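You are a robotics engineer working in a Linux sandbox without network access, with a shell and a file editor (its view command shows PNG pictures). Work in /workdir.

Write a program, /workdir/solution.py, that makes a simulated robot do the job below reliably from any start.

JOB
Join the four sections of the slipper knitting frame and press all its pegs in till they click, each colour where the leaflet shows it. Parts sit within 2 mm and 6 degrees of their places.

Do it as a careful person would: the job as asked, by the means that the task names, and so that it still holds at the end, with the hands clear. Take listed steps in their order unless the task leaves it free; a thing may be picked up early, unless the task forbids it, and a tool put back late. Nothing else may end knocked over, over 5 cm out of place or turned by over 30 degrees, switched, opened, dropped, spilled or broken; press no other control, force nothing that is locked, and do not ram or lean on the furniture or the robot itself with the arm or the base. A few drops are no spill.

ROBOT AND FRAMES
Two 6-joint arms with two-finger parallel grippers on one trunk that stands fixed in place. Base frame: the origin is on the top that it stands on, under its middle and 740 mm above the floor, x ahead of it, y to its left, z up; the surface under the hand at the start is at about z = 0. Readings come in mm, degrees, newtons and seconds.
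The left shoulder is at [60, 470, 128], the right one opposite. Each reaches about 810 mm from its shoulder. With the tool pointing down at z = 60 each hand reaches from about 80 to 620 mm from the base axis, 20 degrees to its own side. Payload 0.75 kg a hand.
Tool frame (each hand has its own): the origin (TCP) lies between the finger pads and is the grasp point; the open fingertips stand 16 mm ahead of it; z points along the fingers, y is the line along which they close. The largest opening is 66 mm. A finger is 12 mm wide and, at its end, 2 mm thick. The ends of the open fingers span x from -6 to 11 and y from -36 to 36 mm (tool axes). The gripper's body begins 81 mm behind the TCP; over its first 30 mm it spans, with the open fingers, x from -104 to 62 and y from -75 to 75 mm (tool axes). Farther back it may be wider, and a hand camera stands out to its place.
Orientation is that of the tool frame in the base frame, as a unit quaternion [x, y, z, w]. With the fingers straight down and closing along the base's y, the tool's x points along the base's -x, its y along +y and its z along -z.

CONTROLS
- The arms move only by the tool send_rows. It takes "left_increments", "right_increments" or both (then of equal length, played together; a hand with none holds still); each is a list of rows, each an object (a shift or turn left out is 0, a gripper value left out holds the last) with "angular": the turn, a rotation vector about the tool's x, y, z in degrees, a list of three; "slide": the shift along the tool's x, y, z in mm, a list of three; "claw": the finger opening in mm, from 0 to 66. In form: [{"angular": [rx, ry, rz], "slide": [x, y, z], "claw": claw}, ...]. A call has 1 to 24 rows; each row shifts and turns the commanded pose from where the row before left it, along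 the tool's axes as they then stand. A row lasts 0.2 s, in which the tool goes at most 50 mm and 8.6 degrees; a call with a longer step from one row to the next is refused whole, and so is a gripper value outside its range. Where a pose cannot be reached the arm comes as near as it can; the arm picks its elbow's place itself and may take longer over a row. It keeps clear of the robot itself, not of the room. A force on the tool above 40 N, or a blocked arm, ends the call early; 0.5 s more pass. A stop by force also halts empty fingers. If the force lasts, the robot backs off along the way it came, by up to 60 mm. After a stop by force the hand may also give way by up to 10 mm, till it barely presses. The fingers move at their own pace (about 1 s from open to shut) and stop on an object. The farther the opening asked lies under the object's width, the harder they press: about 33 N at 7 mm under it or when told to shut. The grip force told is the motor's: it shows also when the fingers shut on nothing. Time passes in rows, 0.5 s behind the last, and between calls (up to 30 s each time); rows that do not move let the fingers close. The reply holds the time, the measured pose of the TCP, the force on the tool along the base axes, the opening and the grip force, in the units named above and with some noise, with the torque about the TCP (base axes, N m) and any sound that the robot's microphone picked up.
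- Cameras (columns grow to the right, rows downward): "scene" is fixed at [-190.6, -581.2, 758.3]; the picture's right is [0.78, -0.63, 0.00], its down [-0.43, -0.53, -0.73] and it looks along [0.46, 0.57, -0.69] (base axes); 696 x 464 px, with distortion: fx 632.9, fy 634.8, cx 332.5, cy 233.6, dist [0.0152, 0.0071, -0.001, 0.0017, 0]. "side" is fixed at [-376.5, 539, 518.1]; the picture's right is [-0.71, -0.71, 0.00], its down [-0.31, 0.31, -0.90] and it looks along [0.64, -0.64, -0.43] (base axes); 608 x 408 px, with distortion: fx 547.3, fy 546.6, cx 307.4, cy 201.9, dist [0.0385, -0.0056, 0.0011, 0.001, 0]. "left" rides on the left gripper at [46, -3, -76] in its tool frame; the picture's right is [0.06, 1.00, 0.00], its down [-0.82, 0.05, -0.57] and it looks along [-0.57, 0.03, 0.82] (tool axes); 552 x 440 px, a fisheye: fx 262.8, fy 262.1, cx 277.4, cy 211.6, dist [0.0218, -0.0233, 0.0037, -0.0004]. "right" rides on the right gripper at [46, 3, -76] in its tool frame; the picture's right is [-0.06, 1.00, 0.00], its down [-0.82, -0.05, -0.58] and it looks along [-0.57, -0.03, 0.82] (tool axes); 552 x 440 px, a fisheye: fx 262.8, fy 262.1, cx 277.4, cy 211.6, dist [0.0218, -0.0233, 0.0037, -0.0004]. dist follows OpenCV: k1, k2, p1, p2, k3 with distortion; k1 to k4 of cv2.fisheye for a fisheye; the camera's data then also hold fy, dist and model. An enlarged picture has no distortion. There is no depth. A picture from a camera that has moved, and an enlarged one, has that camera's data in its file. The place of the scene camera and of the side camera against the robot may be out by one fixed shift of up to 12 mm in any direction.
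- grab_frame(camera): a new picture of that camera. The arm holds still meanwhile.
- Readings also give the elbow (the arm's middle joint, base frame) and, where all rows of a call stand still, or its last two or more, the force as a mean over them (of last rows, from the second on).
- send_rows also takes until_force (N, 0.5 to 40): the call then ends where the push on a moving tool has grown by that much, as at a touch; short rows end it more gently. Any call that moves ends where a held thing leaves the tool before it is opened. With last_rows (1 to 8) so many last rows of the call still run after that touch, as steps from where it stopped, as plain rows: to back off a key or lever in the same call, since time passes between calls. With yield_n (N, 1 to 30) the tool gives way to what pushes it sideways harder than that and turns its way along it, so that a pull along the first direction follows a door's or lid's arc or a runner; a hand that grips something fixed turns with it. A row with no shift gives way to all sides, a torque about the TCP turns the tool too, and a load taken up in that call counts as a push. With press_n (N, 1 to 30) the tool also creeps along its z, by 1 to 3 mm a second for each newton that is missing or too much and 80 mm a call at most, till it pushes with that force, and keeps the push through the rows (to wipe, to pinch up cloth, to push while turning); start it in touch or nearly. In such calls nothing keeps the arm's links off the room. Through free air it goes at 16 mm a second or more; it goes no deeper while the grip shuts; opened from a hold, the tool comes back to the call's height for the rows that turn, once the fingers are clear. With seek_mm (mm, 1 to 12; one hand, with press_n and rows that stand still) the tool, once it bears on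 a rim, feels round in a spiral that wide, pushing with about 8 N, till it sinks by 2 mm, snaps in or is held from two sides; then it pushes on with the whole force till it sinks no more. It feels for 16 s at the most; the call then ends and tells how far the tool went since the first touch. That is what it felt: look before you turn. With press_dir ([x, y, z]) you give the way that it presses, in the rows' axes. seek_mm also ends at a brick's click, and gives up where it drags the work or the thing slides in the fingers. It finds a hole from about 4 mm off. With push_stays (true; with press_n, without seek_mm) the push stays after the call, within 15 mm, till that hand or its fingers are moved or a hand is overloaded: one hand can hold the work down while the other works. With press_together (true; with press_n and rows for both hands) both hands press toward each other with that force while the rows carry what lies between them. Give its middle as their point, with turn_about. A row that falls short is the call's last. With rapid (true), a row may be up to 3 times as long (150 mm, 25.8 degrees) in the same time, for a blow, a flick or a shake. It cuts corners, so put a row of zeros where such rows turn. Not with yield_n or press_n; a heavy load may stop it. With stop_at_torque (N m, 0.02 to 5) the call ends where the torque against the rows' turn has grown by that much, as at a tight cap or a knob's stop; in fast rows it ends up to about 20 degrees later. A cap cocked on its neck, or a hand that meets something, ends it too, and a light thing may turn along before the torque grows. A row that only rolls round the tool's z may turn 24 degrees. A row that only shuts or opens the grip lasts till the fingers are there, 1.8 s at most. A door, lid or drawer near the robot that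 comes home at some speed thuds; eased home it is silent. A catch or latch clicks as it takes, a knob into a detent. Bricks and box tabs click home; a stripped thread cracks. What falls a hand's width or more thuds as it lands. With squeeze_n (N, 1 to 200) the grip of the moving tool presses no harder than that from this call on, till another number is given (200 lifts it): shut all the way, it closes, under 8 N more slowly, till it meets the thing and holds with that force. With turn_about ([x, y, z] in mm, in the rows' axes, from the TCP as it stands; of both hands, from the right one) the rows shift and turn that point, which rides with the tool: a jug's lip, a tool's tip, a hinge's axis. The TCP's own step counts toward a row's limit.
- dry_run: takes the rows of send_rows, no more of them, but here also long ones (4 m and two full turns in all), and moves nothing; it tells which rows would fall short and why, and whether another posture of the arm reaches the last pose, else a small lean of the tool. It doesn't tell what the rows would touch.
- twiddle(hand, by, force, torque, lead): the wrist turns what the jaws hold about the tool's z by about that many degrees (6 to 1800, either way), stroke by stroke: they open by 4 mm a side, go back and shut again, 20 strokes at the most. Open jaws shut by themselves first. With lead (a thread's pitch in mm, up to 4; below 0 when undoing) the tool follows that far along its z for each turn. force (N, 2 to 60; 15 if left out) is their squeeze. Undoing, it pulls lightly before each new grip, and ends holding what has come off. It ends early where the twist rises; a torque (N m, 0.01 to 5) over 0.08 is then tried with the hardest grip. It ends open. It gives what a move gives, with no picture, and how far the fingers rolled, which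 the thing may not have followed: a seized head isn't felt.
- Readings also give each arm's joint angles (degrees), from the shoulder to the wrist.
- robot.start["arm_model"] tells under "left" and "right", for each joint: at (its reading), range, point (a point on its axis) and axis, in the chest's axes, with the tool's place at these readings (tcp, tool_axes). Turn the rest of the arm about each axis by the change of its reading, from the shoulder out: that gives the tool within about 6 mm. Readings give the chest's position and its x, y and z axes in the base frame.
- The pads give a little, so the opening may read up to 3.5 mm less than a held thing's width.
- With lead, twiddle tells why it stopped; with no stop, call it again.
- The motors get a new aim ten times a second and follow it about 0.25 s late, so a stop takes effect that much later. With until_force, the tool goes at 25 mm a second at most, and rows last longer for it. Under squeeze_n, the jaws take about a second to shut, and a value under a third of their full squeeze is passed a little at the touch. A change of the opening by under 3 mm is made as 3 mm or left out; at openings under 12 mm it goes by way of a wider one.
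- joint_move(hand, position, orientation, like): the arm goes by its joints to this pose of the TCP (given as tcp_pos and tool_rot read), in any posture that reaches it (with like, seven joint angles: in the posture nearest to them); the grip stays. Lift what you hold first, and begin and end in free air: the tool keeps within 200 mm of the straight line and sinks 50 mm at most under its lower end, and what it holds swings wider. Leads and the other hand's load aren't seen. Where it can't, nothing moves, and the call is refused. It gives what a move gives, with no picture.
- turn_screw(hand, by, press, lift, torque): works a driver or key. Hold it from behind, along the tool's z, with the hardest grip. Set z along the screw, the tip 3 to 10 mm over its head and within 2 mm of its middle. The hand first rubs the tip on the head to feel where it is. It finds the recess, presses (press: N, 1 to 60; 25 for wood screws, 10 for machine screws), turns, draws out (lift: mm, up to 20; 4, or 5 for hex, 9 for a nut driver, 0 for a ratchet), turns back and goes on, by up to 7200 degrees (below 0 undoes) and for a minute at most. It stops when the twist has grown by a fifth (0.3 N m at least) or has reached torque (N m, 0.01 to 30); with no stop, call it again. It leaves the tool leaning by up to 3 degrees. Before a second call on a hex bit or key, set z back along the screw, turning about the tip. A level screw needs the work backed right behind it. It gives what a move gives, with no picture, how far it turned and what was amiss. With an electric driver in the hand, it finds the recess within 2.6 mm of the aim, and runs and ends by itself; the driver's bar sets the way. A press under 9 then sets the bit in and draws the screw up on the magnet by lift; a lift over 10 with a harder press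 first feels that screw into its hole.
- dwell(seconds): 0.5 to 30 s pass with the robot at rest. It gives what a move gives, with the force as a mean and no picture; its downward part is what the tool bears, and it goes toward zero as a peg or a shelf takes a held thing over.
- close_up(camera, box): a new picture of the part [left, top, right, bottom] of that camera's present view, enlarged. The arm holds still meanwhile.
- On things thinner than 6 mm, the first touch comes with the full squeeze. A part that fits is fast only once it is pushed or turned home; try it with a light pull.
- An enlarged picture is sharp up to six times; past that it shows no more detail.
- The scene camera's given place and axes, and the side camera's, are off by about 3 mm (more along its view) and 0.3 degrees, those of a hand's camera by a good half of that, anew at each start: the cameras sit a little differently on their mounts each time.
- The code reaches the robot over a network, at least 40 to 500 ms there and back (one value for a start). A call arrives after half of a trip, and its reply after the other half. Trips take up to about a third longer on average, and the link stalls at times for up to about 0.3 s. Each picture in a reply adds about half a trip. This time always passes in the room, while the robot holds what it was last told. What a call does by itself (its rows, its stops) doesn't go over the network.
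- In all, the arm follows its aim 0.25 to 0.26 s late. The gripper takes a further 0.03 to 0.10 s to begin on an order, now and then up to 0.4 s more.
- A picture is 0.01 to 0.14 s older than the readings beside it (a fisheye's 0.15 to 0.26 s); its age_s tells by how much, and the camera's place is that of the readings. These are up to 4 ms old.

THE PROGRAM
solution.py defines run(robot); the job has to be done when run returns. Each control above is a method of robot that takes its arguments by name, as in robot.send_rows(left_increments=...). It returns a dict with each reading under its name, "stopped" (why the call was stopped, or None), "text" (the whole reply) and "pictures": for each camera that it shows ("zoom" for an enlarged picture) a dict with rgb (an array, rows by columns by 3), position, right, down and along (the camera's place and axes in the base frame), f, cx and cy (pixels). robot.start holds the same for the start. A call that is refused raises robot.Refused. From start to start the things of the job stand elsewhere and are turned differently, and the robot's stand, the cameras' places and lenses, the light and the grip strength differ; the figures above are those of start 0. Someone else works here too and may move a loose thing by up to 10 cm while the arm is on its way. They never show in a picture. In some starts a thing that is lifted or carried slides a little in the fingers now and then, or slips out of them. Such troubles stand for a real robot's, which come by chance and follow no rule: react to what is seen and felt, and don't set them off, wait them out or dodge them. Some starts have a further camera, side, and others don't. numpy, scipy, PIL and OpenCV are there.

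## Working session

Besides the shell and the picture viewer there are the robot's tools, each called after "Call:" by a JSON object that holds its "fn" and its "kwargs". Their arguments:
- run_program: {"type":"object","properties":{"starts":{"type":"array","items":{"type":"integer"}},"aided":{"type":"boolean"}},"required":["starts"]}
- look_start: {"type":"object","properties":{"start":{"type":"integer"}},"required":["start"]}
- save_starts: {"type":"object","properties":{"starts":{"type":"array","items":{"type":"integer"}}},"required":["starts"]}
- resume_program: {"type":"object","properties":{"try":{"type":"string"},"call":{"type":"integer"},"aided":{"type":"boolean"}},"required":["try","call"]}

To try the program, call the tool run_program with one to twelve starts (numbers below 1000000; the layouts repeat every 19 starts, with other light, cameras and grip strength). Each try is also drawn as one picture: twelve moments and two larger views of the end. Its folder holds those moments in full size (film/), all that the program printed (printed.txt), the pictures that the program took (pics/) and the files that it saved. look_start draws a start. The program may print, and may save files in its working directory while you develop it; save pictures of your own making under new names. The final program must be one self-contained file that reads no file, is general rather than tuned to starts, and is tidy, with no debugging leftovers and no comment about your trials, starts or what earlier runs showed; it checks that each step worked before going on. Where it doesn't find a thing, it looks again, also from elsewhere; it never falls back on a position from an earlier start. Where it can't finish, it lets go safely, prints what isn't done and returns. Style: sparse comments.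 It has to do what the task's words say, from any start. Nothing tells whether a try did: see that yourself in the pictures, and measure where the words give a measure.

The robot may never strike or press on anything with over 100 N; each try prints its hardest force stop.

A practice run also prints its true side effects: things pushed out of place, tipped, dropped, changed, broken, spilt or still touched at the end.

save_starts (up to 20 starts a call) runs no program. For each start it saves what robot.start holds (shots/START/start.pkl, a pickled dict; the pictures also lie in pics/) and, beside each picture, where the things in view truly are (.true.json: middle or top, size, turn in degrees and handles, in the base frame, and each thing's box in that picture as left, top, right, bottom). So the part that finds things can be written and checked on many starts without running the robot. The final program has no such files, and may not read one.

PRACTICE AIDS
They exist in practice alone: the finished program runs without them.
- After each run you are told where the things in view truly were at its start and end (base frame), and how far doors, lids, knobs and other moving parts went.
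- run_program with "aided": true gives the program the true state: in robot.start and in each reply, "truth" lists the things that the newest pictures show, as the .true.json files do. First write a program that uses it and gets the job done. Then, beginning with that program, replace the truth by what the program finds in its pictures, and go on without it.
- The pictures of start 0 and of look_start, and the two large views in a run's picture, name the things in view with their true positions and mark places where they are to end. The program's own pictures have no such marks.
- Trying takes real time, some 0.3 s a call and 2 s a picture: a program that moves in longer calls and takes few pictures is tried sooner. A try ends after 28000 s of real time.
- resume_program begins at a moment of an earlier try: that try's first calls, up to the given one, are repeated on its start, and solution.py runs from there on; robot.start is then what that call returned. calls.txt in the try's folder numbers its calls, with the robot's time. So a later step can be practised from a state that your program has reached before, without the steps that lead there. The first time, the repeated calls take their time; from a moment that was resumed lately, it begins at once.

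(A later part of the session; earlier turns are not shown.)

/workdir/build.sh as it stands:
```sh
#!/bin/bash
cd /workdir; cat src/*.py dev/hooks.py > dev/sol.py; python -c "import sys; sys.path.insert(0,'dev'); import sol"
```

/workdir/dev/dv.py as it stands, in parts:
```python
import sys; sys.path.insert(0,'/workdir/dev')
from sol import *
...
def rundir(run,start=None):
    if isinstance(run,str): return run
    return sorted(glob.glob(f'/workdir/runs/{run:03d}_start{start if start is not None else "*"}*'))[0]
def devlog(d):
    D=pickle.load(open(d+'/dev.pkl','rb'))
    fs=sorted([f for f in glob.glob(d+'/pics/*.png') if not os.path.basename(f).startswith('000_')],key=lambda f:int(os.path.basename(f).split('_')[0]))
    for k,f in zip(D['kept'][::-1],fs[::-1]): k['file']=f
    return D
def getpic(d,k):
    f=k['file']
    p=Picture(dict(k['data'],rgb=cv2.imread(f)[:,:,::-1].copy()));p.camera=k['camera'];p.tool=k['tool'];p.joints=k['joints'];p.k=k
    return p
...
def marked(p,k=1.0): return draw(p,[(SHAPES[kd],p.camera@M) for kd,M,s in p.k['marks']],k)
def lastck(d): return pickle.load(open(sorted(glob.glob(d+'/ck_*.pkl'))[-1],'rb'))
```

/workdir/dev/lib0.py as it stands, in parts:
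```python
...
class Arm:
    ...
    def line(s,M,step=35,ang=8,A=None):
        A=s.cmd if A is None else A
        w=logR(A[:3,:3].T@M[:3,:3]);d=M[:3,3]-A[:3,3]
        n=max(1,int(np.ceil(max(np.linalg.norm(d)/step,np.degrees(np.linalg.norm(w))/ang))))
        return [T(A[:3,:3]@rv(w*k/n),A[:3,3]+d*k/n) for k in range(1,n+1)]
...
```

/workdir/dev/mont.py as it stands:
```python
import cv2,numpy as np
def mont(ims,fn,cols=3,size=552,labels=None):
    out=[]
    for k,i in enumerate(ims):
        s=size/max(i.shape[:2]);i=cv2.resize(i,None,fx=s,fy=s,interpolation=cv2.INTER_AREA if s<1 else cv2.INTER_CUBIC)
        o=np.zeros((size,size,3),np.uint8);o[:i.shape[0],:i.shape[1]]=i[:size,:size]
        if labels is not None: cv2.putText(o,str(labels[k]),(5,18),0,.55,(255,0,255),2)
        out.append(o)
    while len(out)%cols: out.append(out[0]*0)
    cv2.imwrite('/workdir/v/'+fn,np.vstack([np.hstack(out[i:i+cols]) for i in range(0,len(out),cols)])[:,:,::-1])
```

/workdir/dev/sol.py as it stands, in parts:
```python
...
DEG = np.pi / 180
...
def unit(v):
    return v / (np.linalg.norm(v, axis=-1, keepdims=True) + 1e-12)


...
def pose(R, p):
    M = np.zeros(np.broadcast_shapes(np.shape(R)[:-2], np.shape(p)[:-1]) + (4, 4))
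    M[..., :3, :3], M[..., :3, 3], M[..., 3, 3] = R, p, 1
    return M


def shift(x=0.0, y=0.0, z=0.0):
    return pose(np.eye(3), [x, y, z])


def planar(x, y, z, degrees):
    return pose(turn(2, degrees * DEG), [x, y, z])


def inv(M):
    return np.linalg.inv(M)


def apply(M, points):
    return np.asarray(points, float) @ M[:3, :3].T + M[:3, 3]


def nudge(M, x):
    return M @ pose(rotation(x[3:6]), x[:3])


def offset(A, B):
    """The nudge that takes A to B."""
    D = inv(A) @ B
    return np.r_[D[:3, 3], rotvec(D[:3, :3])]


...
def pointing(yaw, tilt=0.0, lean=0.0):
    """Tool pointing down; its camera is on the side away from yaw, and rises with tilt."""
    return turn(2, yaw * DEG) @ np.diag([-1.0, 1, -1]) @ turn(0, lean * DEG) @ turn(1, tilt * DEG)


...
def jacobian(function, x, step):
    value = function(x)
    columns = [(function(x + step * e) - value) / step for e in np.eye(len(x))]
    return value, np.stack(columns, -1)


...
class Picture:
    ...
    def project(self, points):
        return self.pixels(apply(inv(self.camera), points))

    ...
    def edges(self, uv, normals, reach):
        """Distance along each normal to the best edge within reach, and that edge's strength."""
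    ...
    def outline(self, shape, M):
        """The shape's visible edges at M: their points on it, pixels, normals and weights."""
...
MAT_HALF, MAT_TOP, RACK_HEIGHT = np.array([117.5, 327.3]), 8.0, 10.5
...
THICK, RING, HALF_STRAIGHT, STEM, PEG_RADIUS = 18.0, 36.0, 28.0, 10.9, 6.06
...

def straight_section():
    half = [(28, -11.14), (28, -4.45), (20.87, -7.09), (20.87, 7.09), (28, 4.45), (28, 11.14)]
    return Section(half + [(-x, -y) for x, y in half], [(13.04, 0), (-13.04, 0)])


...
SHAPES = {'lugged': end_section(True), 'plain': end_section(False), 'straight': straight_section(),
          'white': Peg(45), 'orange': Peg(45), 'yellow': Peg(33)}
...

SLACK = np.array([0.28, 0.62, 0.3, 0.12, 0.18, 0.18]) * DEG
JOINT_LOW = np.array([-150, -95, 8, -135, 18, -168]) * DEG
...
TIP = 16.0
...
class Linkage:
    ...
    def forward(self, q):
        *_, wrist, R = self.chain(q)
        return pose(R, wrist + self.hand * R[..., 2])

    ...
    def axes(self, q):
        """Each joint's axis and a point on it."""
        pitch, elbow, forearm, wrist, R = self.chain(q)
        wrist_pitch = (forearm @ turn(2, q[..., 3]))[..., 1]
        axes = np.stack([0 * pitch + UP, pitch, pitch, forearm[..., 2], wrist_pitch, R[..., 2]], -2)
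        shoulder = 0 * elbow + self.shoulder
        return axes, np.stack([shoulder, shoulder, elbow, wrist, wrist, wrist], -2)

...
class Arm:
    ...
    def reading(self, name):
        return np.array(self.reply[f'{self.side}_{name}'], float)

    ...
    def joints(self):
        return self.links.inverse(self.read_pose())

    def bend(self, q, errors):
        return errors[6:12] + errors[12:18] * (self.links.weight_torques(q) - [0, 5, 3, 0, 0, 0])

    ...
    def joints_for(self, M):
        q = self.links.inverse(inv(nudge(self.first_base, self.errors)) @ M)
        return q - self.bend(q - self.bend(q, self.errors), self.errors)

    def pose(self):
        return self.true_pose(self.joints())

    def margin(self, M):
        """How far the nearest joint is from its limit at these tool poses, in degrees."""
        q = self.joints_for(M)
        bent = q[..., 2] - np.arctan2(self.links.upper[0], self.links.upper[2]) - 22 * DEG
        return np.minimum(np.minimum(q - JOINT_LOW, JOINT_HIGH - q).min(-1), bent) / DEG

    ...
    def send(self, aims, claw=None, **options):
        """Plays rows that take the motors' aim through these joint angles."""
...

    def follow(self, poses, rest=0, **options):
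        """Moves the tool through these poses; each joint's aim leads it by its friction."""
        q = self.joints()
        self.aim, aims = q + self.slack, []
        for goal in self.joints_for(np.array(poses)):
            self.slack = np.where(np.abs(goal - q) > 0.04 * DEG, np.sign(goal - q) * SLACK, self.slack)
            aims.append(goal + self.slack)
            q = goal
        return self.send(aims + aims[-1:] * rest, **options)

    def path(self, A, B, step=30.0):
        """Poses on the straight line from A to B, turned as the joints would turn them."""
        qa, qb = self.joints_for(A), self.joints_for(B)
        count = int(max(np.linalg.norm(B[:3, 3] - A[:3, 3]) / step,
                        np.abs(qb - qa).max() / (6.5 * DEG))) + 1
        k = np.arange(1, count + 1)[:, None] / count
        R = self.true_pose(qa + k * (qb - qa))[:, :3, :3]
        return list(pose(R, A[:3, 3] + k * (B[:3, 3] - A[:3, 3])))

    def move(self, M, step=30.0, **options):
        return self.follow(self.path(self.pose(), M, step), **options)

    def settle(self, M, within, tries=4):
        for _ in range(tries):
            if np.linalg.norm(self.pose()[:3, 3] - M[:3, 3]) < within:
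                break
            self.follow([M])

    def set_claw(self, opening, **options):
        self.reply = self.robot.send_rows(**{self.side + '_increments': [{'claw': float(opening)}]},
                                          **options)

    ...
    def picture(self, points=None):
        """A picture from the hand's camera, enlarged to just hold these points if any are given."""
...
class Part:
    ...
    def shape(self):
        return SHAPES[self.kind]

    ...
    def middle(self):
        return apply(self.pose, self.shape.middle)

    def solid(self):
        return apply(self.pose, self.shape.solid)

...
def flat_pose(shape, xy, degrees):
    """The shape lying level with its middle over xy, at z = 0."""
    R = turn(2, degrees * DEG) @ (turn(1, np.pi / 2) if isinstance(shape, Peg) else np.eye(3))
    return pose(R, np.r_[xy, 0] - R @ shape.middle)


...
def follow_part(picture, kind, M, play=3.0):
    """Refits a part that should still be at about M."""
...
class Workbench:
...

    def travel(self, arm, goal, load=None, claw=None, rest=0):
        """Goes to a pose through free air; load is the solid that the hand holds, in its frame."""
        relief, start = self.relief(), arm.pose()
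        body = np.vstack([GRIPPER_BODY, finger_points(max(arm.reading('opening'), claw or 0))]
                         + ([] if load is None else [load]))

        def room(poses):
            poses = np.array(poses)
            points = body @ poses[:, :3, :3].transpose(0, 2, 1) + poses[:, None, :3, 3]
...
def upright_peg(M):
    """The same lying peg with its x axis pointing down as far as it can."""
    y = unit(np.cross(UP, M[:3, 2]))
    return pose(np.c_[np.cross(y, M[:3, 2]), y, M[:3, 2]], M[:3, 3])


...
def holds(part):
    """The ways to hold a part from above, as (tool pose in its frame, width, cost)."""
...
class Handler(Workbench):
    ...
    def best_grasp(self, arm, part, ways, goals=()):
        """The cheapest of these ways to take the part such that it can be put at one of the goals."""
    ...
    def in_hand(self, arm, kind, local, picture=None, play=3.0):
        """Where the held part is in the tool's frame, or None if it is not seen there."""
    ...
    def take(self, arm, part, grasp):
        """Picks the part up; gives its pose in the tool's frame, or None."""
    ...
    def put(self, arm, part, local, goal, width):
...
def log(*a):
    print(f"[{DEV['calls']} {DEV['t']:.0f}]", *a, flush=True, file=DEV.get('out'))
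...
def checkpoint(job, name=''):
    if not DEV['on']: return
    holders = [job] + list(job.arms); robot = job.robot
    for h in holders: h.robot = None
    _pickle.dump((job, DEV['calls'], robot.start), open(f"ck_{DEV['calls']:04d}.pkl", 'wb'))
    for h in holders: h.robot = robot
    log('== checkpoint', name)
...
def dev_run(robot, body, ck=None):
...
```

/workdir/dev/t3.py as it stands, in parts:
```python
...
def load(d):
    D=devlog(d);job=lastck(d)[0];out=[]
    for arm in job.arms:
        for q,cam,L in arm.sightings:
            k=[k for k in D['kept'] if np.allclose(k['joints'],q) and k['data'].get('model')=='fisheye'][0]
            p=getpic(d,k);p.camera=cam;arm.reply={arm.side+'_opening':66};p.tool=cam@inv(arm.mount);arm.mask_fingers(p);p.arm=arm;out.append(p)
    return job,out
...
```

```bash
cd /workdir; python -c "import matplotlib; print(matplotlib.__version__)"; cat > dev/t7.py <<'E'
from dv import *
from scipy.optimize import least_squares
for d in sorted(glob.glob('/workdir/runs/*/servo.pkl'))[-2:]:
    rec,arms=pickle.load(open(d,'rb'))
    for s in (0,1):
        links,q0=arms[s];print(d[-28:],s,(q0/DEG).round(0))
        get=lambda t:(np.array([r[2][-1] for r in rec if r[0]==t]),np.array([r[3][s] for r in rec if r[0]==t]),np.array([r[4][s] for r in rec if r[0]==t]))
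        c,q1,_=get('A');_,q,F=get('A2');print(' settle sd',(q-q1).std(0));o=[]
        for j in range(6):
            def res(x): return np.clip(q[:-1,j],c[1:,j]-x[0]-x[1],c[1:,j]-x[0]+x[1])-q[1:,j]
            f=least_squares(res,[np.mean(c[:,j]-q[:,j]),.3]);o.append((f.x[0],f.x[1],f.fun.std()))
        o=np.array(o);print(' centre',o[:,0],'half band',o[:,1],'res',o[:,2])
        ax,pt=links.axes(q0);p=links.forward(q0)[:3,3];Jm=np.c_[np.cross(ax,p-pt)/1000,ax];tau=F@Jm.T;k=[]
        for j in range(6):
            X=np.c_[tau[:,j],np.ones(len(tau))];w=np.linalg.lstsq(X,(c-q)[:,j],rcond=None)[0];k.append((1/w[0]/DEG,np.std(X@w-(c-q)[:,j]),tau[:,j].std()))
        k=np.array(k);print(' kp',k[:,0].round(0),'res',k[:,1],'tau sd',k[:,2])
        c,q,_=get('B');print(' dither mean',(c-q).mean(0),'sd',(c-q).std(0),'tip sd',(((c-q)*DEG)@Jm[:,:3]*1000).std(0))
        c,q,_=get('C');print(' ramp lead',(c-q).mean(0),'sd',(c-q).std(0))
print((q-q[0]).T)
E
cd dev; python t7.py
```

```text
ir/runs/012_start0/servo.pkl 0 [-59.   5. 107.   0.  67.   1.]
 settle sd [0.05 0.07 0.07 0.09 0.1  0.14]
 centre [ 0.    0.49 -0.23 -0.12 -0.25 -0.27] half band [0.22 0.52 0.37 0.1  0.09 0.27] res [0.11 0.09 0.12 0.13 0.18 0.21]
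 kp [ -42. -106. -228.  -55. -319.  -14.] res [0.17 0.38 0.23 0.16 0.17 0.24] tau sd [0.12 0.35 0.91 0.06 0.55 0.04]
 dither mean [-0.08  0.48 -0.37 -0.03 -0.03 -0.47] sd [0.14 0.18 0.26 0.09 0.2  0.18] tip sd [0.8  1.14 1.21]
 ramp lead [ 0.05  1.04 -0.07  0.06 -0.06 -0.43] sd [0.15 0.12 0.11 0.1  0.12 0.26]
ir/runs/012_start0/servo.pkl 1 [ 58.  31.  79.  -2. 114.  -2.]
 settle sd [0.04 0.04 0.08 0.09 0.1  0.06]
 centre [-0.49 -0.78 -0.39  0.04 -0.33  0.16] half band [0.23 0.73 0.27 0.09 0.14 0.33] res [0.09 0.12 0.2  0.09 0.19 0.11]
 kp [ -47.  -43. -213.  -48. -518.  -15.] res [0.2  0.37 0.24 0.13 0.22 0.16] tau sd [0.09 0.34 0.82 0.05 0.57 0.06]
 dither mean [-0.56 -0.84 -0.01  0.11 -0.54  0.12] sd [0.12 0.17 0.19 0.11 0.12 0.11] tip sd [0.78 0.77 1.03]
 ramp lead [-0.39 -0.2   0.12 -0.03 -0.35  0.28] sd [0.09 0.1  0.11 0.07 0.12 0.09]
ir/runs/012_start8/servo.pkl 0 [-63.  -8. 123.   1.  65.  -4.]
 settle sd [0.07 0.05 0.06 0.12 0.13 0.1 ]
 centre [ 0.12 -0.15 -0.3   0.11 -0.2  -0.77] half band [0.32 0.39 0.36 0.13 0.11 0.34] res [0.13 0.12 0.08 0.13 0.14 0.14]
 kp [ -30. -132. -165.  -69. -404.  -14.] res [0.2  0.33 0.17 0.16 0.16 0.25] tau sd [0.12 0.32 0.82 0.1  0.45 0.05]
 dither mean [ 0.14 -0.24 -0.29  0.15  0.01 -0.75] sd [0.15 0.14 0.15 0.1  0.17 0.19] tip sd [0.89 0.79 0.81]
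 ramp lead [ 0.47  0.06 -0.17  0.19  0.26 -0.68] sd [0.1  0.07 0.09 0.11 0.15 0.12]
ir/runs/012_start8/servo.pkl 1 [ 67.  35.  72.   6. 117.   8.]
 settle sd [0.03 0.06 0.09 0.07 0.09 0.06]
 centre [-0.28 -0.46 -0.6  -0.04  0.02  0.45] half band [0.22 0.63 0.23 0.11 0.08 0.4 ] res [0.07 0.07 0.16 0.1  0.14 0.11]
 kp [ -53.  -51. -265.  -89. -415.   -9.] res [0.2  0.32 0.19 0.14 0.13 0.18] tau sd [0.1  0.34 0.81 0.07 0.58 0.05]
 dither mean [-0.3  -0.39 -0.65 -0.11  0.07  0.43] sd [0.07 0.16 0.17 0.06 0.12 0.08] tip sd [0.48 0.55 0.83]
 ramp lead [-0.11  0.41 -0.69  0.16  0.25  0.66] sd [0.07 0.16 0.16 0.09 0.12 0.12]
[[ 0.    0.01  0.05  0.06  0.11  0.12  0.21  0.22  0.23  0.34  0.39  0.43  0.44  0.45  0.46  0.44  0.44  0.58  0.59  0.61  0.65  0.67  0.69  0.71  0.82  0.8   0.81  0.81  0.98  0.97]
 [ 0.   -0.01  0.09  0.08  0.08  0.11  0.1   0.08  0.12  0.15  0.15  0.17  0.15  0.15  0.14  0.23  0.33  0.28  0.28  0.35  0.39  0.44  0.42  0.43  0.54  0.59  0.59  0.59  0.66  0.8 ]
 [ 0.    0.06  0.24  0.26  0.71  0.72  0.73  0.78  0.78  0.95  0.98  0.96  1.01  1.03  1.09  1.03  1.    1.1   1.12  1.19  1.22  1.27  1.34  1.53  1.59  1.61  1.63  1.63  1.64  1.72]
 [ 0.    0.    0.03  0.04 -0.    0.03  0.11  0.11  0.19  0.14  0.11  0.21  0.22  0.23  0.23  0.27  0.37  0.48  0.49  0.46  0.67  0.67  0.68  0.64  0.81  0.87  0.88  0.88  1.    1.12]
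 [ 0.   -0.05 -0.12 -0.14 -0.26 -0.12 -0.14 -0.17 -0.13 -0.09 -0.09  0.34  0.31  0.28  0.23  0.34  0.51  0.44  0.42  0.48  0.62  0.67  0.63  0.61  0.72  0.74  0.72  0.7   0.76  0.95]
 [ 0.    0.    0.08  0.08  0.03  0.15  0.26  0.26  0.27  0.3   0.19  0.31  0.31  0.32  0.32  0.25  0.38  0.51  0.52  0.47  0.58  0.6   0.61  0.55  0.72  0.7   0.71  0.7   0.88  0.86]]Traceback (most recent call last):
  File "<string>", line 1, in <module>
    import matplotlib; print(matplotlib.__version__)
    ^^^^^^^^^^^^^^^^^
ModuleNotFoundError: No module named 'matplotlib'
```

```bash
cd /workdir; cat > dev/t8.py <<'E'
from dv import *
job=lastck(rundir(11))[0];arm=job.arms[1];arm.errors*=0;arm.first_base=np.eye(4)
for tilt,z in((-45,20),(45,60),(0,30)):
    print('tilt',tilt,' yaw rel. radial 0,15..180: margin(forearm roll)')
    for r in (250,300,350,400,450,500,550,600):
        M=pose(pointing(np.arange(0,181,15.),tilt),[60+r,-470,z]);q=arm.joints_for(M)/DEG
        print(r,' '.join(f'{m:4.0f}({f:4.0f})' for m,f in zip(arm.margin(M),q[:,3])))
E
cd dev; python t8.py
```

```text
tilt -45  yaw rel. radial 0,15..180: margin(forearm roll)
250  -45( 180)   -3( 122)    2(  93)    9(  75)   16(  61)   23(  51)   20(  42)   16(  34)   12(  27)    7(  20)    1(  13)   -5(   7)  -12(  -0)
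300  -45( 180)    6( 128)   11(  97)   18(  78)   25(  64)   28(  53)   25(  43)   21(  36)   16(  28)   10(  21)    3(  14)   -4(   7)  -12(  -0)
350  -45( 180)    4( 128)   14(  97)   24(  77)   34(  64)   34(  53)   30(  44)   26(  36)   20(  29)   14(  22)    6(  15)   -3(   8)  -12(  -0)
400  -45( 180)    1( 122)   12(  93)   23(  75)   34(  62)   39(  52)   36(  44)   31(  37)   25(  30)   17(  23)    9(  16)   -1(   8)  -12(  -0)
450  -45( 180)   -2( 112)   10(  86)   23(  71)   35(  60)   35(  51)   30(  44)   24(  37)   18(  31)   12(  25)    3(  18)   -3(  10)  -12(  -0)
500  -45( 180)   -3(  95)   10(  78)   24(  66)   33(  57)   28(  50)   21(  44)   14(  38)    6(  34)  -22(  31)  -22(  23)  -22(  12)  -22(  -0)
550  -16(   0)   -3(  74)   11(  68)   25(  60)   26(  54)   19(  48)   11(  43)  -11(  41)  -22(  38)  -22(  32)  -22(  23)  -22(  12)  -22(  -0)
600  -10(   0)   -1(  53)   14(  57)   23(  54)   17(  50)    7(  46)  -22(  45)  -22(  42)  -22(  38)  -22(  32)  -22(  23)  -22(  12)  -22(  -0)
tilt 45  yaw rel. radial 0,15..180: margin(forearm roll)
250   24(  -0)   25(  -7)   27( -14)   30( -20)   35( -27)   39( -33)   32( -40)   25( -47)   18( -55)   11( -64)    5( -74)    0( -84)  -43( 178)
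300   19(  -0)   19(  -7)   22( -14)   26( -21)   32( -28)   39( -35)   42( -42)   34( -49)   27( -58)   19( -67)   13( -79)    1( -96)  -45( 180)
350   12(  -0)   13(  -8)   16( -15)   22( -23)   28( -29)   36( -36)   45( -43)   44( -50)   36( -58)   26( -68)   14( -80)   -1( -99)  -45( 180)
400    3(  -0)    5(  -9)    9( -17)   16( -24)   24( -30)   33( -37)   41( -43)   47( -50)   38( -58)   25( -67)   12( -78)   -2( -94)  -45( 180)
450  -11(  -0)   -9( -10)   -2( -19)    7( -26)   17( -32)   28( -37)   34( -43)   40( -49)   38( -56)   25( -64)   12( -73)   -3( -84)  -44( 179)
500  -22(  -0)  -22( -13)  -22( -24)  -22( -33)    6( -35)   17( -39)   25( -43)   32( -48)   38( -54)   26( -60)   12( -66)   -3( -70)  -15(   0)
550  -22(  -0)  -22( -13)  -22( -24)  -22( -33)  -22( -39)  -22( -43)   14( -43)   23( -47)   30( -51)   28( -56)   14( -59)   -1( -54)  -12(   0)
600  -22(  -0)  -22( -13)  -22( -25)  -22( -33)  -22( -39)  -22( -43)  -22( -45)    9( -45)   20( -48)   27( -50)   17( -50)    3( -41)  -12(   0)
tilt 0  yaw rel. radial 0,15..180: margin(forearm roll)
250   27(   0)   27(   0)   27(   0)   27(   0)   27(   0)   27(   0)   27(   0)   27(   0)   27(   0)   27(   0)   18(   0)    3(   0)  -12(   0)
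300   31(   0)   31(   0)   31(   0)   31(   0)   31(   0)   31(   0)   31(   0)   31(   0)   31(   0)   31(   0)   18(   0)    3(   0)  -12(   0)
350   34(   0)   34(   0)   34(   0)   34(   0)   34(   0)   34(   0)   34(   0)   34(   0)   34(   0)   33(   0)   18(   0)    3(   0)  -12(   0)
400   39(   0)   39(   0)   39(   0)   39(   0)   39(   0)   39(   0)   39(   0)   39(   0)   39(   0)   33(   0)   18(   0)    3(   0)  -12(   0)
450   40(   0)   40(   0)   40(   0)   40(   0)   40(   0)   40(   0)   40(   0)   40(   0)   40(   0)   33(   0)   18(   0)    3(   0)  -12(   0)
500   31(   0)   31(   0)   31(   0)   31(   0)   31(   0)   31(   0)   31(   0)   31(   0)   31(   0)   31(   0)   18(   0)    3(   0)  -12(   0)
550   20(   0)   20(   0)   20(   0)   20(   0)   20(   0)   20(   0)   20(   0)   20(   0)   20(   0)   20(   0)   18(   0)    3(   0)  -12(   0)
600  -22(   0)  -22(   0)  -22(   0)  -22(   0)  -22(   0)  -22(   0)  -22(   0)  -22(   0)  -22(   0)  -22(   0)  -22(   0)  -22(   0)  -22(   0)
```

```bash
cd /workdir; python - <<'E'
s=open('src/c_arm.py').read()
s=s.replace("SLACK = np.array([0.28, 0.62, 0.3, 0.12, 0.18, 0.18]) * DEG","SLACK = np.array([0.25, 0.55, 0.34, 0.11, 0.11, 0.3]) * DEG")
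a=s.index("    def follow(self");b=s.index("    def path(self")
s=s[:a]+'''    def drive(self, goals, rest=2, **options):
        """Takes the joints through these readings; each aim leads its joint by the friction."""
        q = self.joints()
        self.aim, aims = q + self.slack, []
        for goal in goals:
            self.slack = np.where(np.abs(goal - q) > 0.03 * DEG, np.sign(goal - q) * SLACK, self.slack)
            aims.append(goal + self.slack)
            q = goal
        if rest:
            aims += aims[-1:] * rest + [q]
            self.slack = np.zeros(6)
        return self.send(aims, **options)

    def follow(self, poses, **options):
        return self.drive(self.joints_for(np.array(poses)), **options)

'''+s[b:]
s=s.replace('''    def set_claw(self''','''    def rates(self, point):
        """How a point of the tool moves and turns for each joint, per radian."""
        q = self.joints()
        base = nudge(self.first_base, self.errors)
        axes, points = self.links.axes(q + self.bend(q, self.errors))
        axes = axes @ base[:3, :3].T
        return np.cross(axes, apply(self.pose(), point) - apply(base, points)).T, axes.T

    def landing(self, point, z):
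        """Where a point of the tool comes to the height z if the shoulder alone lowers it."""
        here, velocity = apply(self.pose(), point), self.rates(point)[0][:, 1]
        return here + velocity * (z - here[2]) / velocity[2]

    def trim(self, point, by, twist=0.0):
        """Shifts a point's landing place and turns the tool a little, mostly with the wrist,
        whose joints stick least."""
        moves, turns = self.rates(point)
        moves = moves - np.outer(moves[:, 1], moves[2]) / moves[2, 1]
        q, step = self.joints(), np.zeros(6)
        step[3:] = np.linalg.solve(np.vstack([moves[:2, 3:], turns[2, 3:]]), np.r_[by[:2], twist])
        self.drive([q + step])

    def sink(self, point, depth, **options):
        """Lowers a point of the tool with the shoulder alone; the other joints stay stuck."""
        step = np.eye(6)[1] * -depth / self.rates(point)[0][2, 1]
        q, count = self.joints(), int(abs(depth) / 2.5) + 1
        return self.drive([q + step * k / count for k in range(1, count + 1)], **options)

    def set_claw(self''')
open('src/c_arm.py','w').write(s)
s=open('src/f_job.py').read()
s=s.replace("claw=None, rest=0):","claw=None, rest=1):")
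open('src/f_job.py','w').write(s)
E
./build.sh; cat > dev/ex.py <<'E'
from sol import *
S=np.array([1,1,1,DEG,DEG,DEG])
def sounds(arm):
    t=arm.reply['text'];return [l for l in t.split('\n') if not l.startswith(('left_','right_','t:','chest','right j','left j'))]
def state(arm,tag,local=None,goal=None):
    F=arm.reply.get(arm.side+'_mean force',arm.reading('contact_force'))
    log(tag,'' if local is None else offset(goal,arm.pose()@local)/S,'F',np.array(F),'T',arm.reading('wrist_torque'),'open',arm.reading('opening'),sounds(arm))
E
cat > solution.py <<'E'
import sys; sys.path.insert(0,'/workdir/dev')
from ex import *
def near(job,kind,xy): return min([p for p in job.parts if p.kind==kind],key=lambda p:np.linalg.norm(p.middle[:2]-xy))
def body(robot,job):
    arm=job.arms[1]
    for p in job.parts:
        if p.is_peg: p.pose=upright_peg(p.pose)
    peg=near(job,'orange',(-8,-104));goal=shift(z=MAT_TOP+PEG_RADIUS)@flat_pose(peg.shape,(22,-190),90)
    g=job.best_grasp(arm,peg,holds(peg),[(goal,0)]);local=job.take(arm,peg,g);job.put(arm,peg,local,goal,g.width)
    lug=near(job,'lugged',(0,0));goal=planar(-58,-110,MAT_TOP,90)
    g=job.best_grasp(arm,lug,holds(lug),[(goal,0)]);local=job.take(arm,lug,g);job.put(arm,lug,local,goal,g.width)
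    st=near(job,'straight',(-88,-266));seat=planar(-28,36,0,0)
    goals=[(lug.pose@seat@planar(0,0,0,a),0) for a in(0,180)]
    way=pose(pointing(180),[6,0,3.5+TIP])
    best=None
    for a in (0,180):
        st2=Part('straight',st.pose@planar(0,0,0,a));job.parts.remove(st);job.parts.append(st2);st=st2
        g=job.best_grasp(arm,st,[(way,22.3,0)],goals[:1])
        if g is not None: break
    local=job.take(arm,st,g);job.parts.remove(st)
    M=shift(z=THICK+12)@lug.pose@seat@inv(local)
    job.travel(arm,M,load=apply(local,st.shape.solid[::3]));arm.move(shift(z=-8)@M);arm.settle(shift(z=-8)@M,1.2)
    job.st,job.lug,job.local=st,lug,local
    checkpoint(job,'hover')
    socket=np.array([24.5,0,0])
    def measure():
        pic=arm.picture(np.vstack([st.__class__('straight',arm.pose()@job.local).solid(),apply(lug.pose,[[0,47,18],[30,30,18],[30,-20,18]])]))
        job.local=job.in_hand(arm,'straight',job.local,pic)
        f=follow_part(pic,'lugged',lug.pose);log('lug',round(f.share,2),offset(lug.pose,f.pose)/S);lug.pose=f.pose
    measure();goal=lug.pose@seat;pt=apply(job.local,socket);tg=apply(goal,socket)
    for k in range(8):
        e=tg-arm.landing(pt,tg[2]+THICK);tw=offset(arm.pose()@job.local,goal)[5];log('miss',e[:2],tw/DEG)
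        if np.linalg.norm(e[:2])<.35 and abs(tw)<.7*DEG: break
        arm.trim(pt,e,tw)
    state(arm,'aligned',job.local,goal)
    arm.sink(pt,apply(arm.pose(),pt)[2]-tg[2]-THICK+2.5);state(arm,'sunk',job.local,goal)
    measure();goal=lug.pose@seat;state(arm,'measured',job.local,goal)
    for k in range(10):
        arm.move(shift(z=-2.5)@arm.pose());state(arm,'down',job.local,goal)
    measure();goal=lug.pose@seat;state(arm,'measured',job.local,goal)
    checkpoint(job,'down')
def run(robot): dev_run(robot,body,'/workdir/runs/011_start0/ck_0096.pkl')
E
```

```text
(no output)
```

Call:
{"fn": "resume_program", "kwargs": {"try": "011_start0", "call": 96}}

```text
start 0: the program ran to its end; ended at 307 s after 75 calls; force stops 0; side effects: slipper side0 is still touched; picture: runs/013_start0/film.png
truly, at the start (base frame, mm): lugged frame end middle [157.0, -76.0, 17.0], turned 80.0 degrees; plain frame end middle [153.0, 195.0, 16.0], turned 105.0 degrees; straight frame section middle [192.0, -271.0, 17.0], turned -38.0 degrees; straight frame section middle [219.0, 68.0, 17.0], turned -124.0 degrees; orange frame peg middle [268.0, -109.0, 14.0], turned -90.0 degrees; white frame peg middle [380.0, 131.0, 14.0], turned 126.0 degrees; white frame peg middle [246.0, -16.0, 14.0], turned -147.0 degrees; orange frame peg middle [298.0, -285.0, 14.0], turned -93.0 degrees; white frame peg middle [315.0, 217.0, 14.0], turned -162.0 degrees; white frame peg middle [412.0, 218.0, 9.0], turned 66.0 degrees; orange frame peg middle [346.0, 12.0, 14.0], turned 122.0 degrees; white frame peg middle [238.0, 234.0, 14.0], turned -166.0 degrees; white frame peg middle [309.0, 67.0, 14.0], turned 147.0 degrees; orange frame peg middle [312.0,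 -324.0, 14.0], turned -98.0 degrees; white frame peg middle [321.0, -19.0, 14.0], turned 131.0 degrees; white frame peg middle [469.0, -297.0, 6.0], turned 113.0 degrees
truly, at the end (base frame, mm): lugged frame end middle [221.0, -81.0, 17.0], turned 89.0 degrees; plain frame end middle [153.0, 195.0, 16.0], turned 105.0 degrees; straight frame section middle [185.0, -140.0, 17.0], turned -90.0 degrees; straight frame section middle [219.0, 68.0, 17.0], turned -124.0 degrees; orange frame peg middle [302.0, -198.0, 14.0], turned -1.0 degrees; white frame peg middle [381.0, 131.0, 14.0], turned 126.0 degrees; white frame peg middle [247.0, -16.0, 14.0], turned -147.0 degrees; orange frame peg middle [298.0, -285.0, 14.0], turned -93.0 degrees; white frame peg middle [315.0, 217.0, 14.0], turned -162.0 degrees; white frame peg middle [412.0, 219.0, 9.0], turned 66.0 degrees; orange frame peg middle [346.0, 12.0, 14.0], turned 122.0 degrees; white frame peg middle [238.0, 235.0, 14.0], turned -166.0 degrees; white frame peg middle [310.0, 67.0, 14.0], turned 147.0 degrees; orange frame peg middle [312.0, -324.0, 14.0], turned -98.0 degrees; white frame peg middle [321.0, -19.0, 14.0], turned 131.0 degrees; white frame peg middle [469.0, -297.0, 6.0], turned 113.0 degrees
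real 158 calls 171 t 306.3
```

```bash
cd /workdir; d=$(ls -dt runs/* | head -1); echo $d; grep -v "  mat " $d/log.txt
```

```text
runs/013_start0
[96 0] take orange [  -7.67 -103.8    11.61] right cost 6.2 26.2 0
[98 192]   refit orange 0.88 [  -8.99 -102.76   12.76] [-1.33  1.04  1.15]
[102 199]   at grasp [-2.72  0.8  -1.26 -0.15 -0.22 -0.08] [ 1.7  1.3 -0.2]
[104 202]   at grasp [-1.05  0.   -1.33 -0.27 -0.21 -0.07] [ 1.6 -0.5  3.8]
[106 205]   opening 10.6 32.9
[107 205]   in hand orange 0.89 [-0.74  0.33  0.3  -0.82  0.32 -0.  ]
[110 214]   down [-0.18 -0.3  -0.25  0.12  0.37  0.49] [ 1.   0.5 -1.9]
[114 219]   refit orange 0.91 [  21.4  -190.18   12.64] [-0.95 -0.21 -1.26]
[114 219] take lugged [-122.84  -76.69   16.15] right cost 2.2 37.5 0
[116 222]   refit lugged 0.96 [-123.64  -77.18   16.23] [-0.8  -0.48  0.08]
[120 229]   at grasp [-0.57 -0.87 -2.09  0.29  0.02 -0.13] [0.4 0.1 0.1]
[122 232]   at grasp [ 0.55  0.01  0.69 -0.2   0.07 -0.06] [ 0.6  1.9 -0.6]
[124 235]   opening 22.1 32.9
[125 235]   in hand lugged 0.89 [-2.33 -4.22  0.27 -0.09  0.08  5.35]
[129 243]   down [-0.54 -0.54 -0.07  0.03  0.   -0.04] [-0.5 -0.2 -0.3]
[133 247]   refit lugged 0.95 [-59.29 -83.13  16.6 ] [-1.22 -0.6  -0.42]
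[133 247] take straight [ -88.16 -266.55   14.66] right cost 2.4 36.3 0
[136 255]   refit straight 0.92 [ -87.01 -265.46   15.98] [1.15 1.09 1.31]
[142 265]   at grasp [-0.31  1.2  -1.04 -0.13  0.09 -0.05] [-0.7  0.8 -1.3]
[144 268]   at grasp [ 0.12 -0.52  0.44  0.07  0.04  0.45] [-0.8  0.4 -1.1]
[146 271]   opening 21.1 32.7
[147 271]   in hand straight 0.88 [-0.13 -0.7   0.64 -0.26  0.06  0.24]
[151 279] == checkpoint hover
[152 279]   in hand straight 0.89 [ 0.02  0.17 -0.03  0.39 -0.05 -0.1 ]
[152 279] lug 0.8 [ 1.13 -1.85  0.34 -0.68  0.05  0.16]
[152 279] miss [2.39 2.53] -0.010940871970908534
[153 281] miss [-0.74  0.14] 0.11919769224008803
[154 283] miss [-0.64  0.16] 0.12002832663065113
[155 284] miss [ 0.69 -1.95] -0.046999037715432894
[156 286] miss [-0.35  1.76] -0.032034006031653406
[157 287] miss [ 1.13 -0.1 ] -0.036569164144376845
[158 289] miss [ 0.05 -0.06] -0.04590014355765687
[158 289] aligned [ 1.23 -0.43 21.55  0.46 -0.57  0.05] F [0.2 0.  0. ] T [0.02 0.06 0.04] open 21.1 []
[159 291] sunk [ 0.34 -0.19 17.07  0.59  0.15  0.07] F [-0.4 -2.8 -0.4] T [ 0.01 -0.02  0.01] open 21.1 []
[160 291]   in hand straight 0.89 [-0.01 -0.14  0.08 -0.49  0.15  0.  ]
[160 291] lug 0.78 [ 0.57  0.07  0.33  0.06 -0.02 -0.34]
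[160 291] measured [-0.45 -0.56 16.79  0.03  0.32  0.41] F [-0.4 -2.8 -0.4] T [ 0.01 -0.02  0.01] open 21.1 []
[161 293] down [-0.52 -0.33 13.98  0.21  0.32  0.44] F [ 0.   0.9 -0.3] T [-0.03 -0.05  0.  ] open 21.1 []
[162 294] down [-0.38 -0.25 11.99  0.3   0.39  0.29] F [-0.2 -0.4 -0.6] T [ 0.03 -0.06 -0.03] open 21.1 []
[163 296] down [-0.87 -0.8   9.97  0.08  0.48  0.48] F [0.3 1.2 0.1] T [-0.08 -0.03  0.05] open 21.1 []
[164 297] down [-1.81  0.05  5.71  0.27  0.62  0.35] F [-0.5 -0.3 -0.5] T [-0.07 -0.01  0.02] open 21.1 []
[165 299] down [-1.14  0.04  3.31  0.2   0.37  0.29] F [ 0.3  0.8 -0.4] T [ 0.02 -0.02 -0.02] open 21.1 []
[166 300] down [-1.02 -0.04  0.86  0.06  0.36  0.32] F [-0.1 -1.7  0.1] T [-0.01 -0.01  0.02] open 21.1 []
[167 302] down [0.14 0.16 0.1  0.13 0.12 0.25] F [-0.3 -0.8  3.9] T [-0.26 -0.07 -0.03] open 21.1 []
[168 303] down [ 0.48  0.01  0.13 -0.03  0.12  0.26] F [-1.  -2.5  7. ] T [-0.03  0.15  0.08] open 21.1 []
[169 305] down [ 0.93  0.02  0.   -0.03 -0.04  0.42] F [-3.  -5.5  9.9] T [0.06 0.14 0.03] open 21.1 []
[170 306] down [ 1.03  0.03  0.   -0.03 -0.04  0.42] F [-1.4 -3.5 12.2] T [-0.16  0.15  0.03] open 21.1 []
[171 306]   in hand straight 0.72 [ 0.09 -0.01  0.55 -0.06  1.13 -0.22]
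[171 306] lug 0.8 [ 0.4   0.39  0.01  0.18  0.07 -0.48]
[171 306] measured [ 0.43 -0.6   0.4  -0.28  1.02  0.68] F [-1.4 -3.5 12.2] T [-0.16  0.15  0.03] open 21.1 []
[171 306] == checkpoint down
```

```bash
cd /workdir; cat > dev/vw.py <<'E'
from dv import *
# usage: vw.py rundir call [call...]  (a-b ranges)
d=sys.argv[1];D=devlog(d);sel=[]
for a in sys.argv[2:]:
    lo,hi=(a.split('-')*2)[:2];sel+=[k for k in D['kept'] if int(lo)<=k['call']<=int(hi)]
n=len(sel);cols=min(n,3 if n<=6 else 4 if n<=12 else 6);size={1:800,2:640,3:500,4:400,6:280}[cols]
mont([marked(getpic(d,k)) for k in sel],'a.png',cols,size,[f"{k['call']} "+' '.join(f'{m[2]:.2f}' for m in k['marks']) for k in sel])
E
cd dev; python vw.py ../runs/013_start0 98 107 125 152 160 171; python - <<'E'
from dv import *
D=devlog('../runs/013_start0');print({k for c in D['calls'] for k in c[3]})
E
```

```text
{'left_contact_force', '3.07 times; it has an f, cx and cy of its own', 'chest axes', 'right_contact_force', 'right_opening', '1.73 times; it has an f, cx and cy of its own', '1.80 times; it has an f, cx and cy of its own', '4.03 times; it has an f, cx and cy of its own', 'right_tcp_pos', 'left_opening', 'right_elbow', 't', 'left_gripper_force', '2.61 times; it has an f, cx and cy of its own', 'right_joint angles', '1.43 times; it has an f, cx and cy of its own', 'right_mean force', 'right_gripper_force', 'chest position', '4.27 times; it has an f, cx and cy of its own', 'left_mean force', '3.99 times; it has an f, cx and cy of its own', '1.78 times; it has an f, cx and cy of its own', 'left_joint angles', 'right_tool_rot', '1.69 times; it has an f, cx and cy of its own', 'stopped', "right joints allow a turn about the tool's z of", 'left_elbow', '1.57 times; it has an f, cx and cy of its own', 'text', 'left_tool_rot',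 'left_tcp_pos', 'left_wrist_torque', 'right_wrist_torque'}
```

View /workdir/v/a.png

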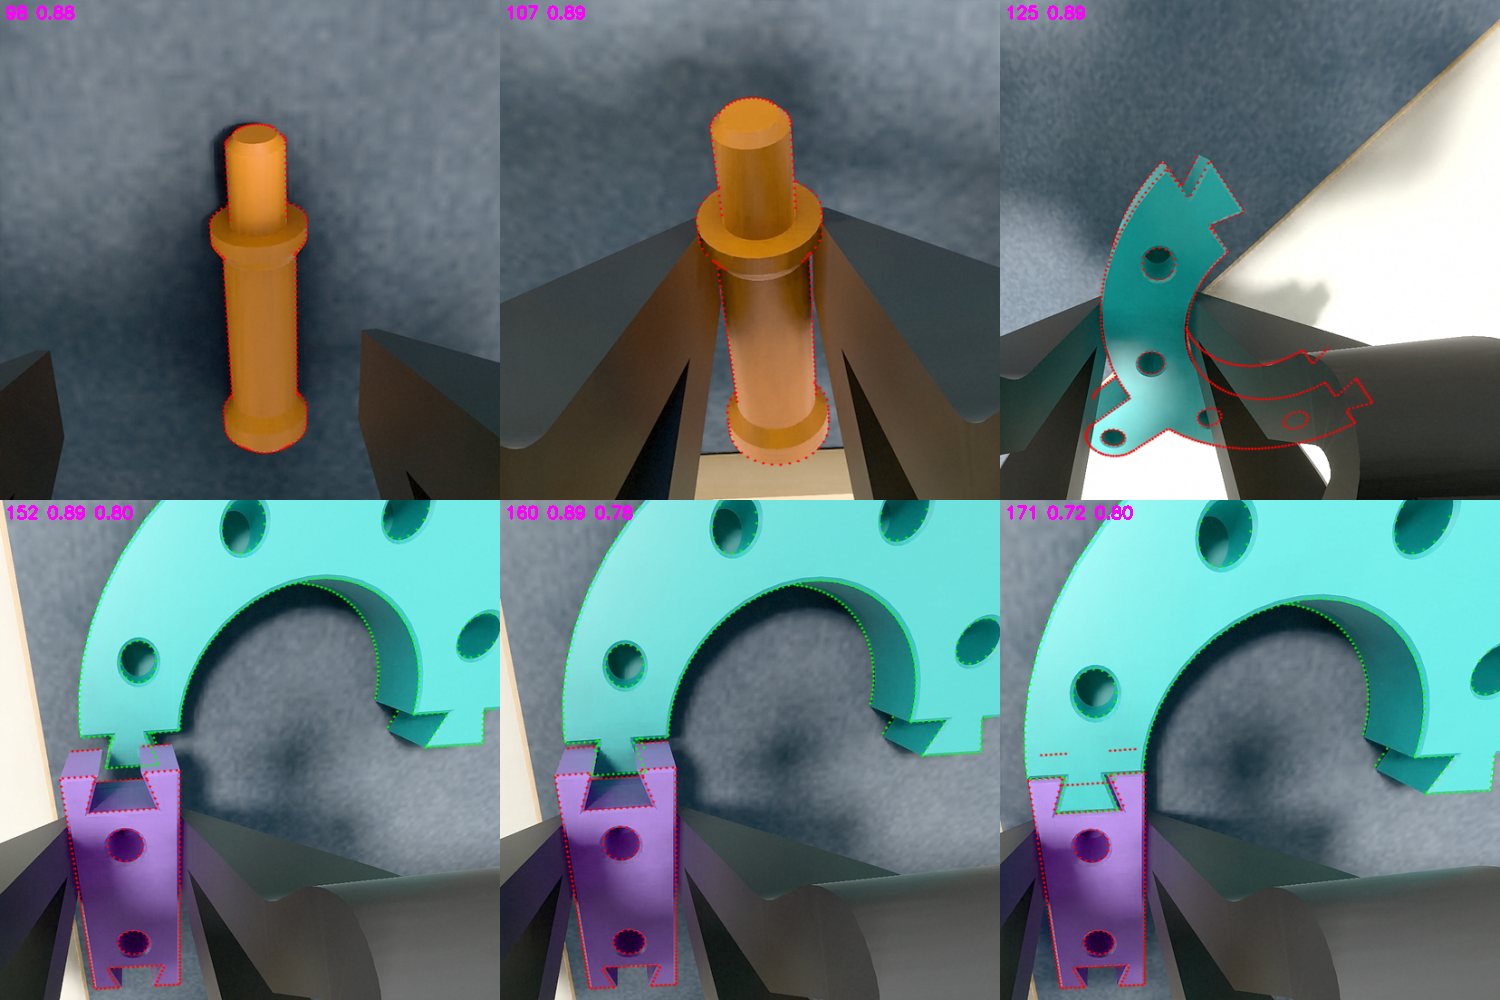

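```bash
cd /workdir/dev; cat > t9.py <<'E'
from dv import *
d=rundir(11);D=devlog(d);job=lastck(d)[0]
ims=[]
for side,c in(('right',96),('left',45)):
    k=[k for k in D['kept'] if k['call']==c][0];p=getpic(d,k);arm=job.arms[side=='right'];X=nudge(arm.mount,arm.errors[18:]);print(k['opening'],X[:3,3],p.model)
    p.camera=X;rows=[]
    for sg in(1,-1):
        z,x=np.meshgrid(np.arange(-30,24,.1),np.arange(25,-25,-.1));uv=p.project(np.stack([x,0*x+sg*33,z],-1))
        im=cv2.remap((255*(p.rgb/255.)**.45).astype(np.uint8),*uv.astype(np.float32).transpose(2,0,1),1)
        for v in range(-20,25,5): cv2.line(im,(0,250-v*10),(540,250-v*10),(255,0,0) if v==0 else (0,160,255),1)
        for v in range(-24,24,8): cv2.line(im,(300+v*10,0),(300+v*10,500),(255,0,0) if v==0 else (0,160,255),1)
        rows.append(im)
    ims.append(np.hstack(rows))
cv2.imwrite('/workdir/v/a.png',np.vstack(ims)[:,:,::-1])
E
python t9.py
```

```text
66.0 [ 46.67   3.22 -77.49] None
66.0 [ 45.9   -1.4  -78.97] None
```

View /workdir/v/a.png

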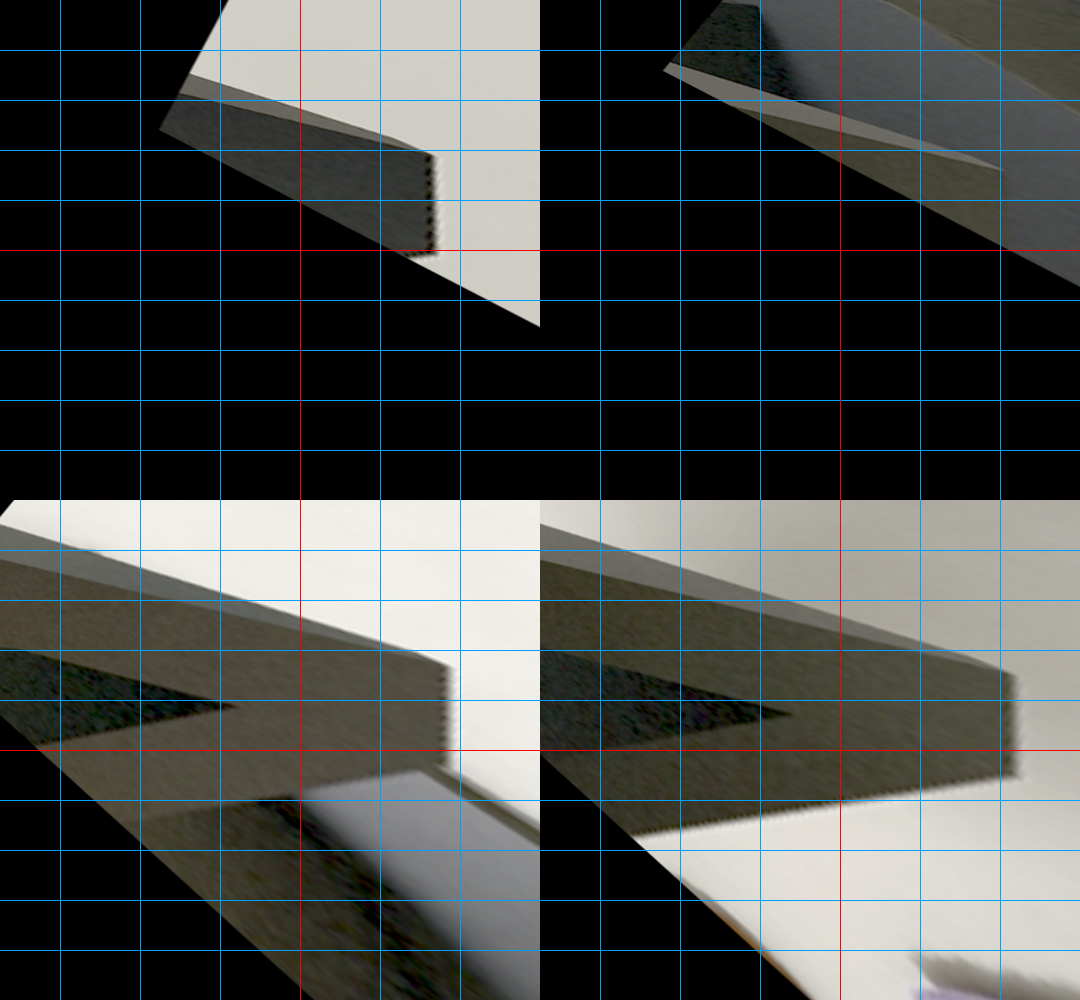

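```bash
cd /workdir/dev; cat > t10.py <<'E'
from dv import *
d=rundir(13);D=devlog(d)
def dpeg(P,g):
    P=P.copy();z=P[:,2];r=np.hypot(P[:,0],P[:,1])
    dr=np.select([z<10.875,z<13.1,z<39.9],[g[0],g[1],np.interp(z,[13,15,38,40],[g[1],g[2],g[2],g[3]])],g[3])
    P[:,:2]*=(1+dr/r)[:,None];P[:,2]+=np.interp(z,[0,1.12,10.87,13.03,15,38,40,43,45],[0,g[4],g[5],g[6],g[7],g[8],g[9],g[10],0]);return P
def dst(P,g):
    P=P.copy();x,y,z=P.T.copy();h=np.c_[np.sign(x)*13.04,0*x];hole=np.hypot(abs(x)-13.04,y)<4
    P[hole,:2]+=g[0]*unit(P[hole,:2]-h[hole])+g[1]*np.sign(h[hole]);side=abs(y)>10.6;P[side,1]+=g[2]*np.sign(y[side]);end=abs(x)>27.55;P[end,0]+=g[3]*np.sign(x[end])
    back=~hole&(abs(x)<21)&(abs(y)<7.2)&(abs(x)>20);P[back,0]+=g[4]*np.sign(x[back]);fl=~hole&~side&~end&~back;P[fl,1]+=g[5]*np.sign(y[fl]);P[:,2]+=g[6]*z/18;return P
def dend(P,g):
    P=P.copy();x,y,z=P.T.copy();H=SHAPES['lugged'].holes;k=np.linalg.norm(P[:,None,:2]-H,axis=2).argmin(1);v=P[:,:2]-H[k];hole=np.linalg.norm(v,axis=1)<4;r=np.hypot(x,y)
    P[hole,:2]+=g[0]*unit(v[hole])+g[1]*unit(H[k[hole]]);o=(abs(r-46.8)<.4)&(x>.5);P[o,:2]*=1+g[2]/47;i=(r<25.4)&(x>.5);P[i,:2]*=1+g[3]/25
    tip=x<-6.7;P[tip,0]-=g[4];fl=(x<-.3)&~tip;P[fl,1]+=g[5]*np.sign(y[fl]-36*np.sign(y[fl]));P[:,2]+=g[6]*z/18;lug=~hole&(r>47.5);P[lug,:2]+=g[7]*unit(np.c_[np.maximum(x[lug]-62,0),y[lug]]);sh=(abs(x)<.45)&~o&~i&~fl;P[sh,0]+=g[8];return P
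for kind,f,n,fix in(('orange',dpeg,11,[]),('straight',dst,7,[1]),('lugged',dend,9,[1])):
    H=np.zeros((n,n));b=np.zeros(n)
    for k in D['kept']:
        for kd,M,s in k['marks']:
            if kd!=kind or k['call']>160 or k['call']==125: continue
            p=getpic(d,k);M=p.camera@M
            pts,uv,nn,w=p.outline(SHAPES[kd],M);dist,s=p.edges(uv,nn,4);q=uv+dist[:,None]*nn;w=w*np.clip((s-.05)/.15,0,1)/(1+(dist/2)**2)**2
            r,J=jacobian(lambda x:((p.project(apply(nudge(M,x),f(pts,x[6:])))-q)*nn).sum(1),np.zeros(6+n),1e-4)
            A=J.T@(J*w[:,None])+np.diag([1e-3]*5+[1]+[0]*n);g=J.T@(w*r);S=A[6:,:6]@inv(A[:6,:6]);H+=A[6:,6:]-S@A[:6,6:];b+=g[6:]-S@g[:6]
    pr=np.full(n,20.);pr[fix]=1e7;g=-np.linalg.solve(H+np.diag(pr),b);print(kind,g.round(3),np.sqrt(np.diag(inv(H+np.diag(pr))))*.5)
E
python t10.py
```

```text
orange [-0.04 -0.06 -0.07 -0.09  0.07  0.18  0.1   0.14 -0.01 -0.01  0.04] [0.02 0.03 0.02 0.02 0.02 0.02 0.06 0.06 0.09 0.06 0.03]
straight [ 0.06  0.   -0.04  0.05  0.01  0.06 -0.37] [0.01 0.   0.01 0.03 0.02 0.02 0.08]
lugged [ 0.06 -0.    0.07  0.04 -0.13 -0.02 -0.41  0.08  0.12] [0.01 0.   0.02 0.01 0.02 0.02 0.05 0.02 0.02]
```

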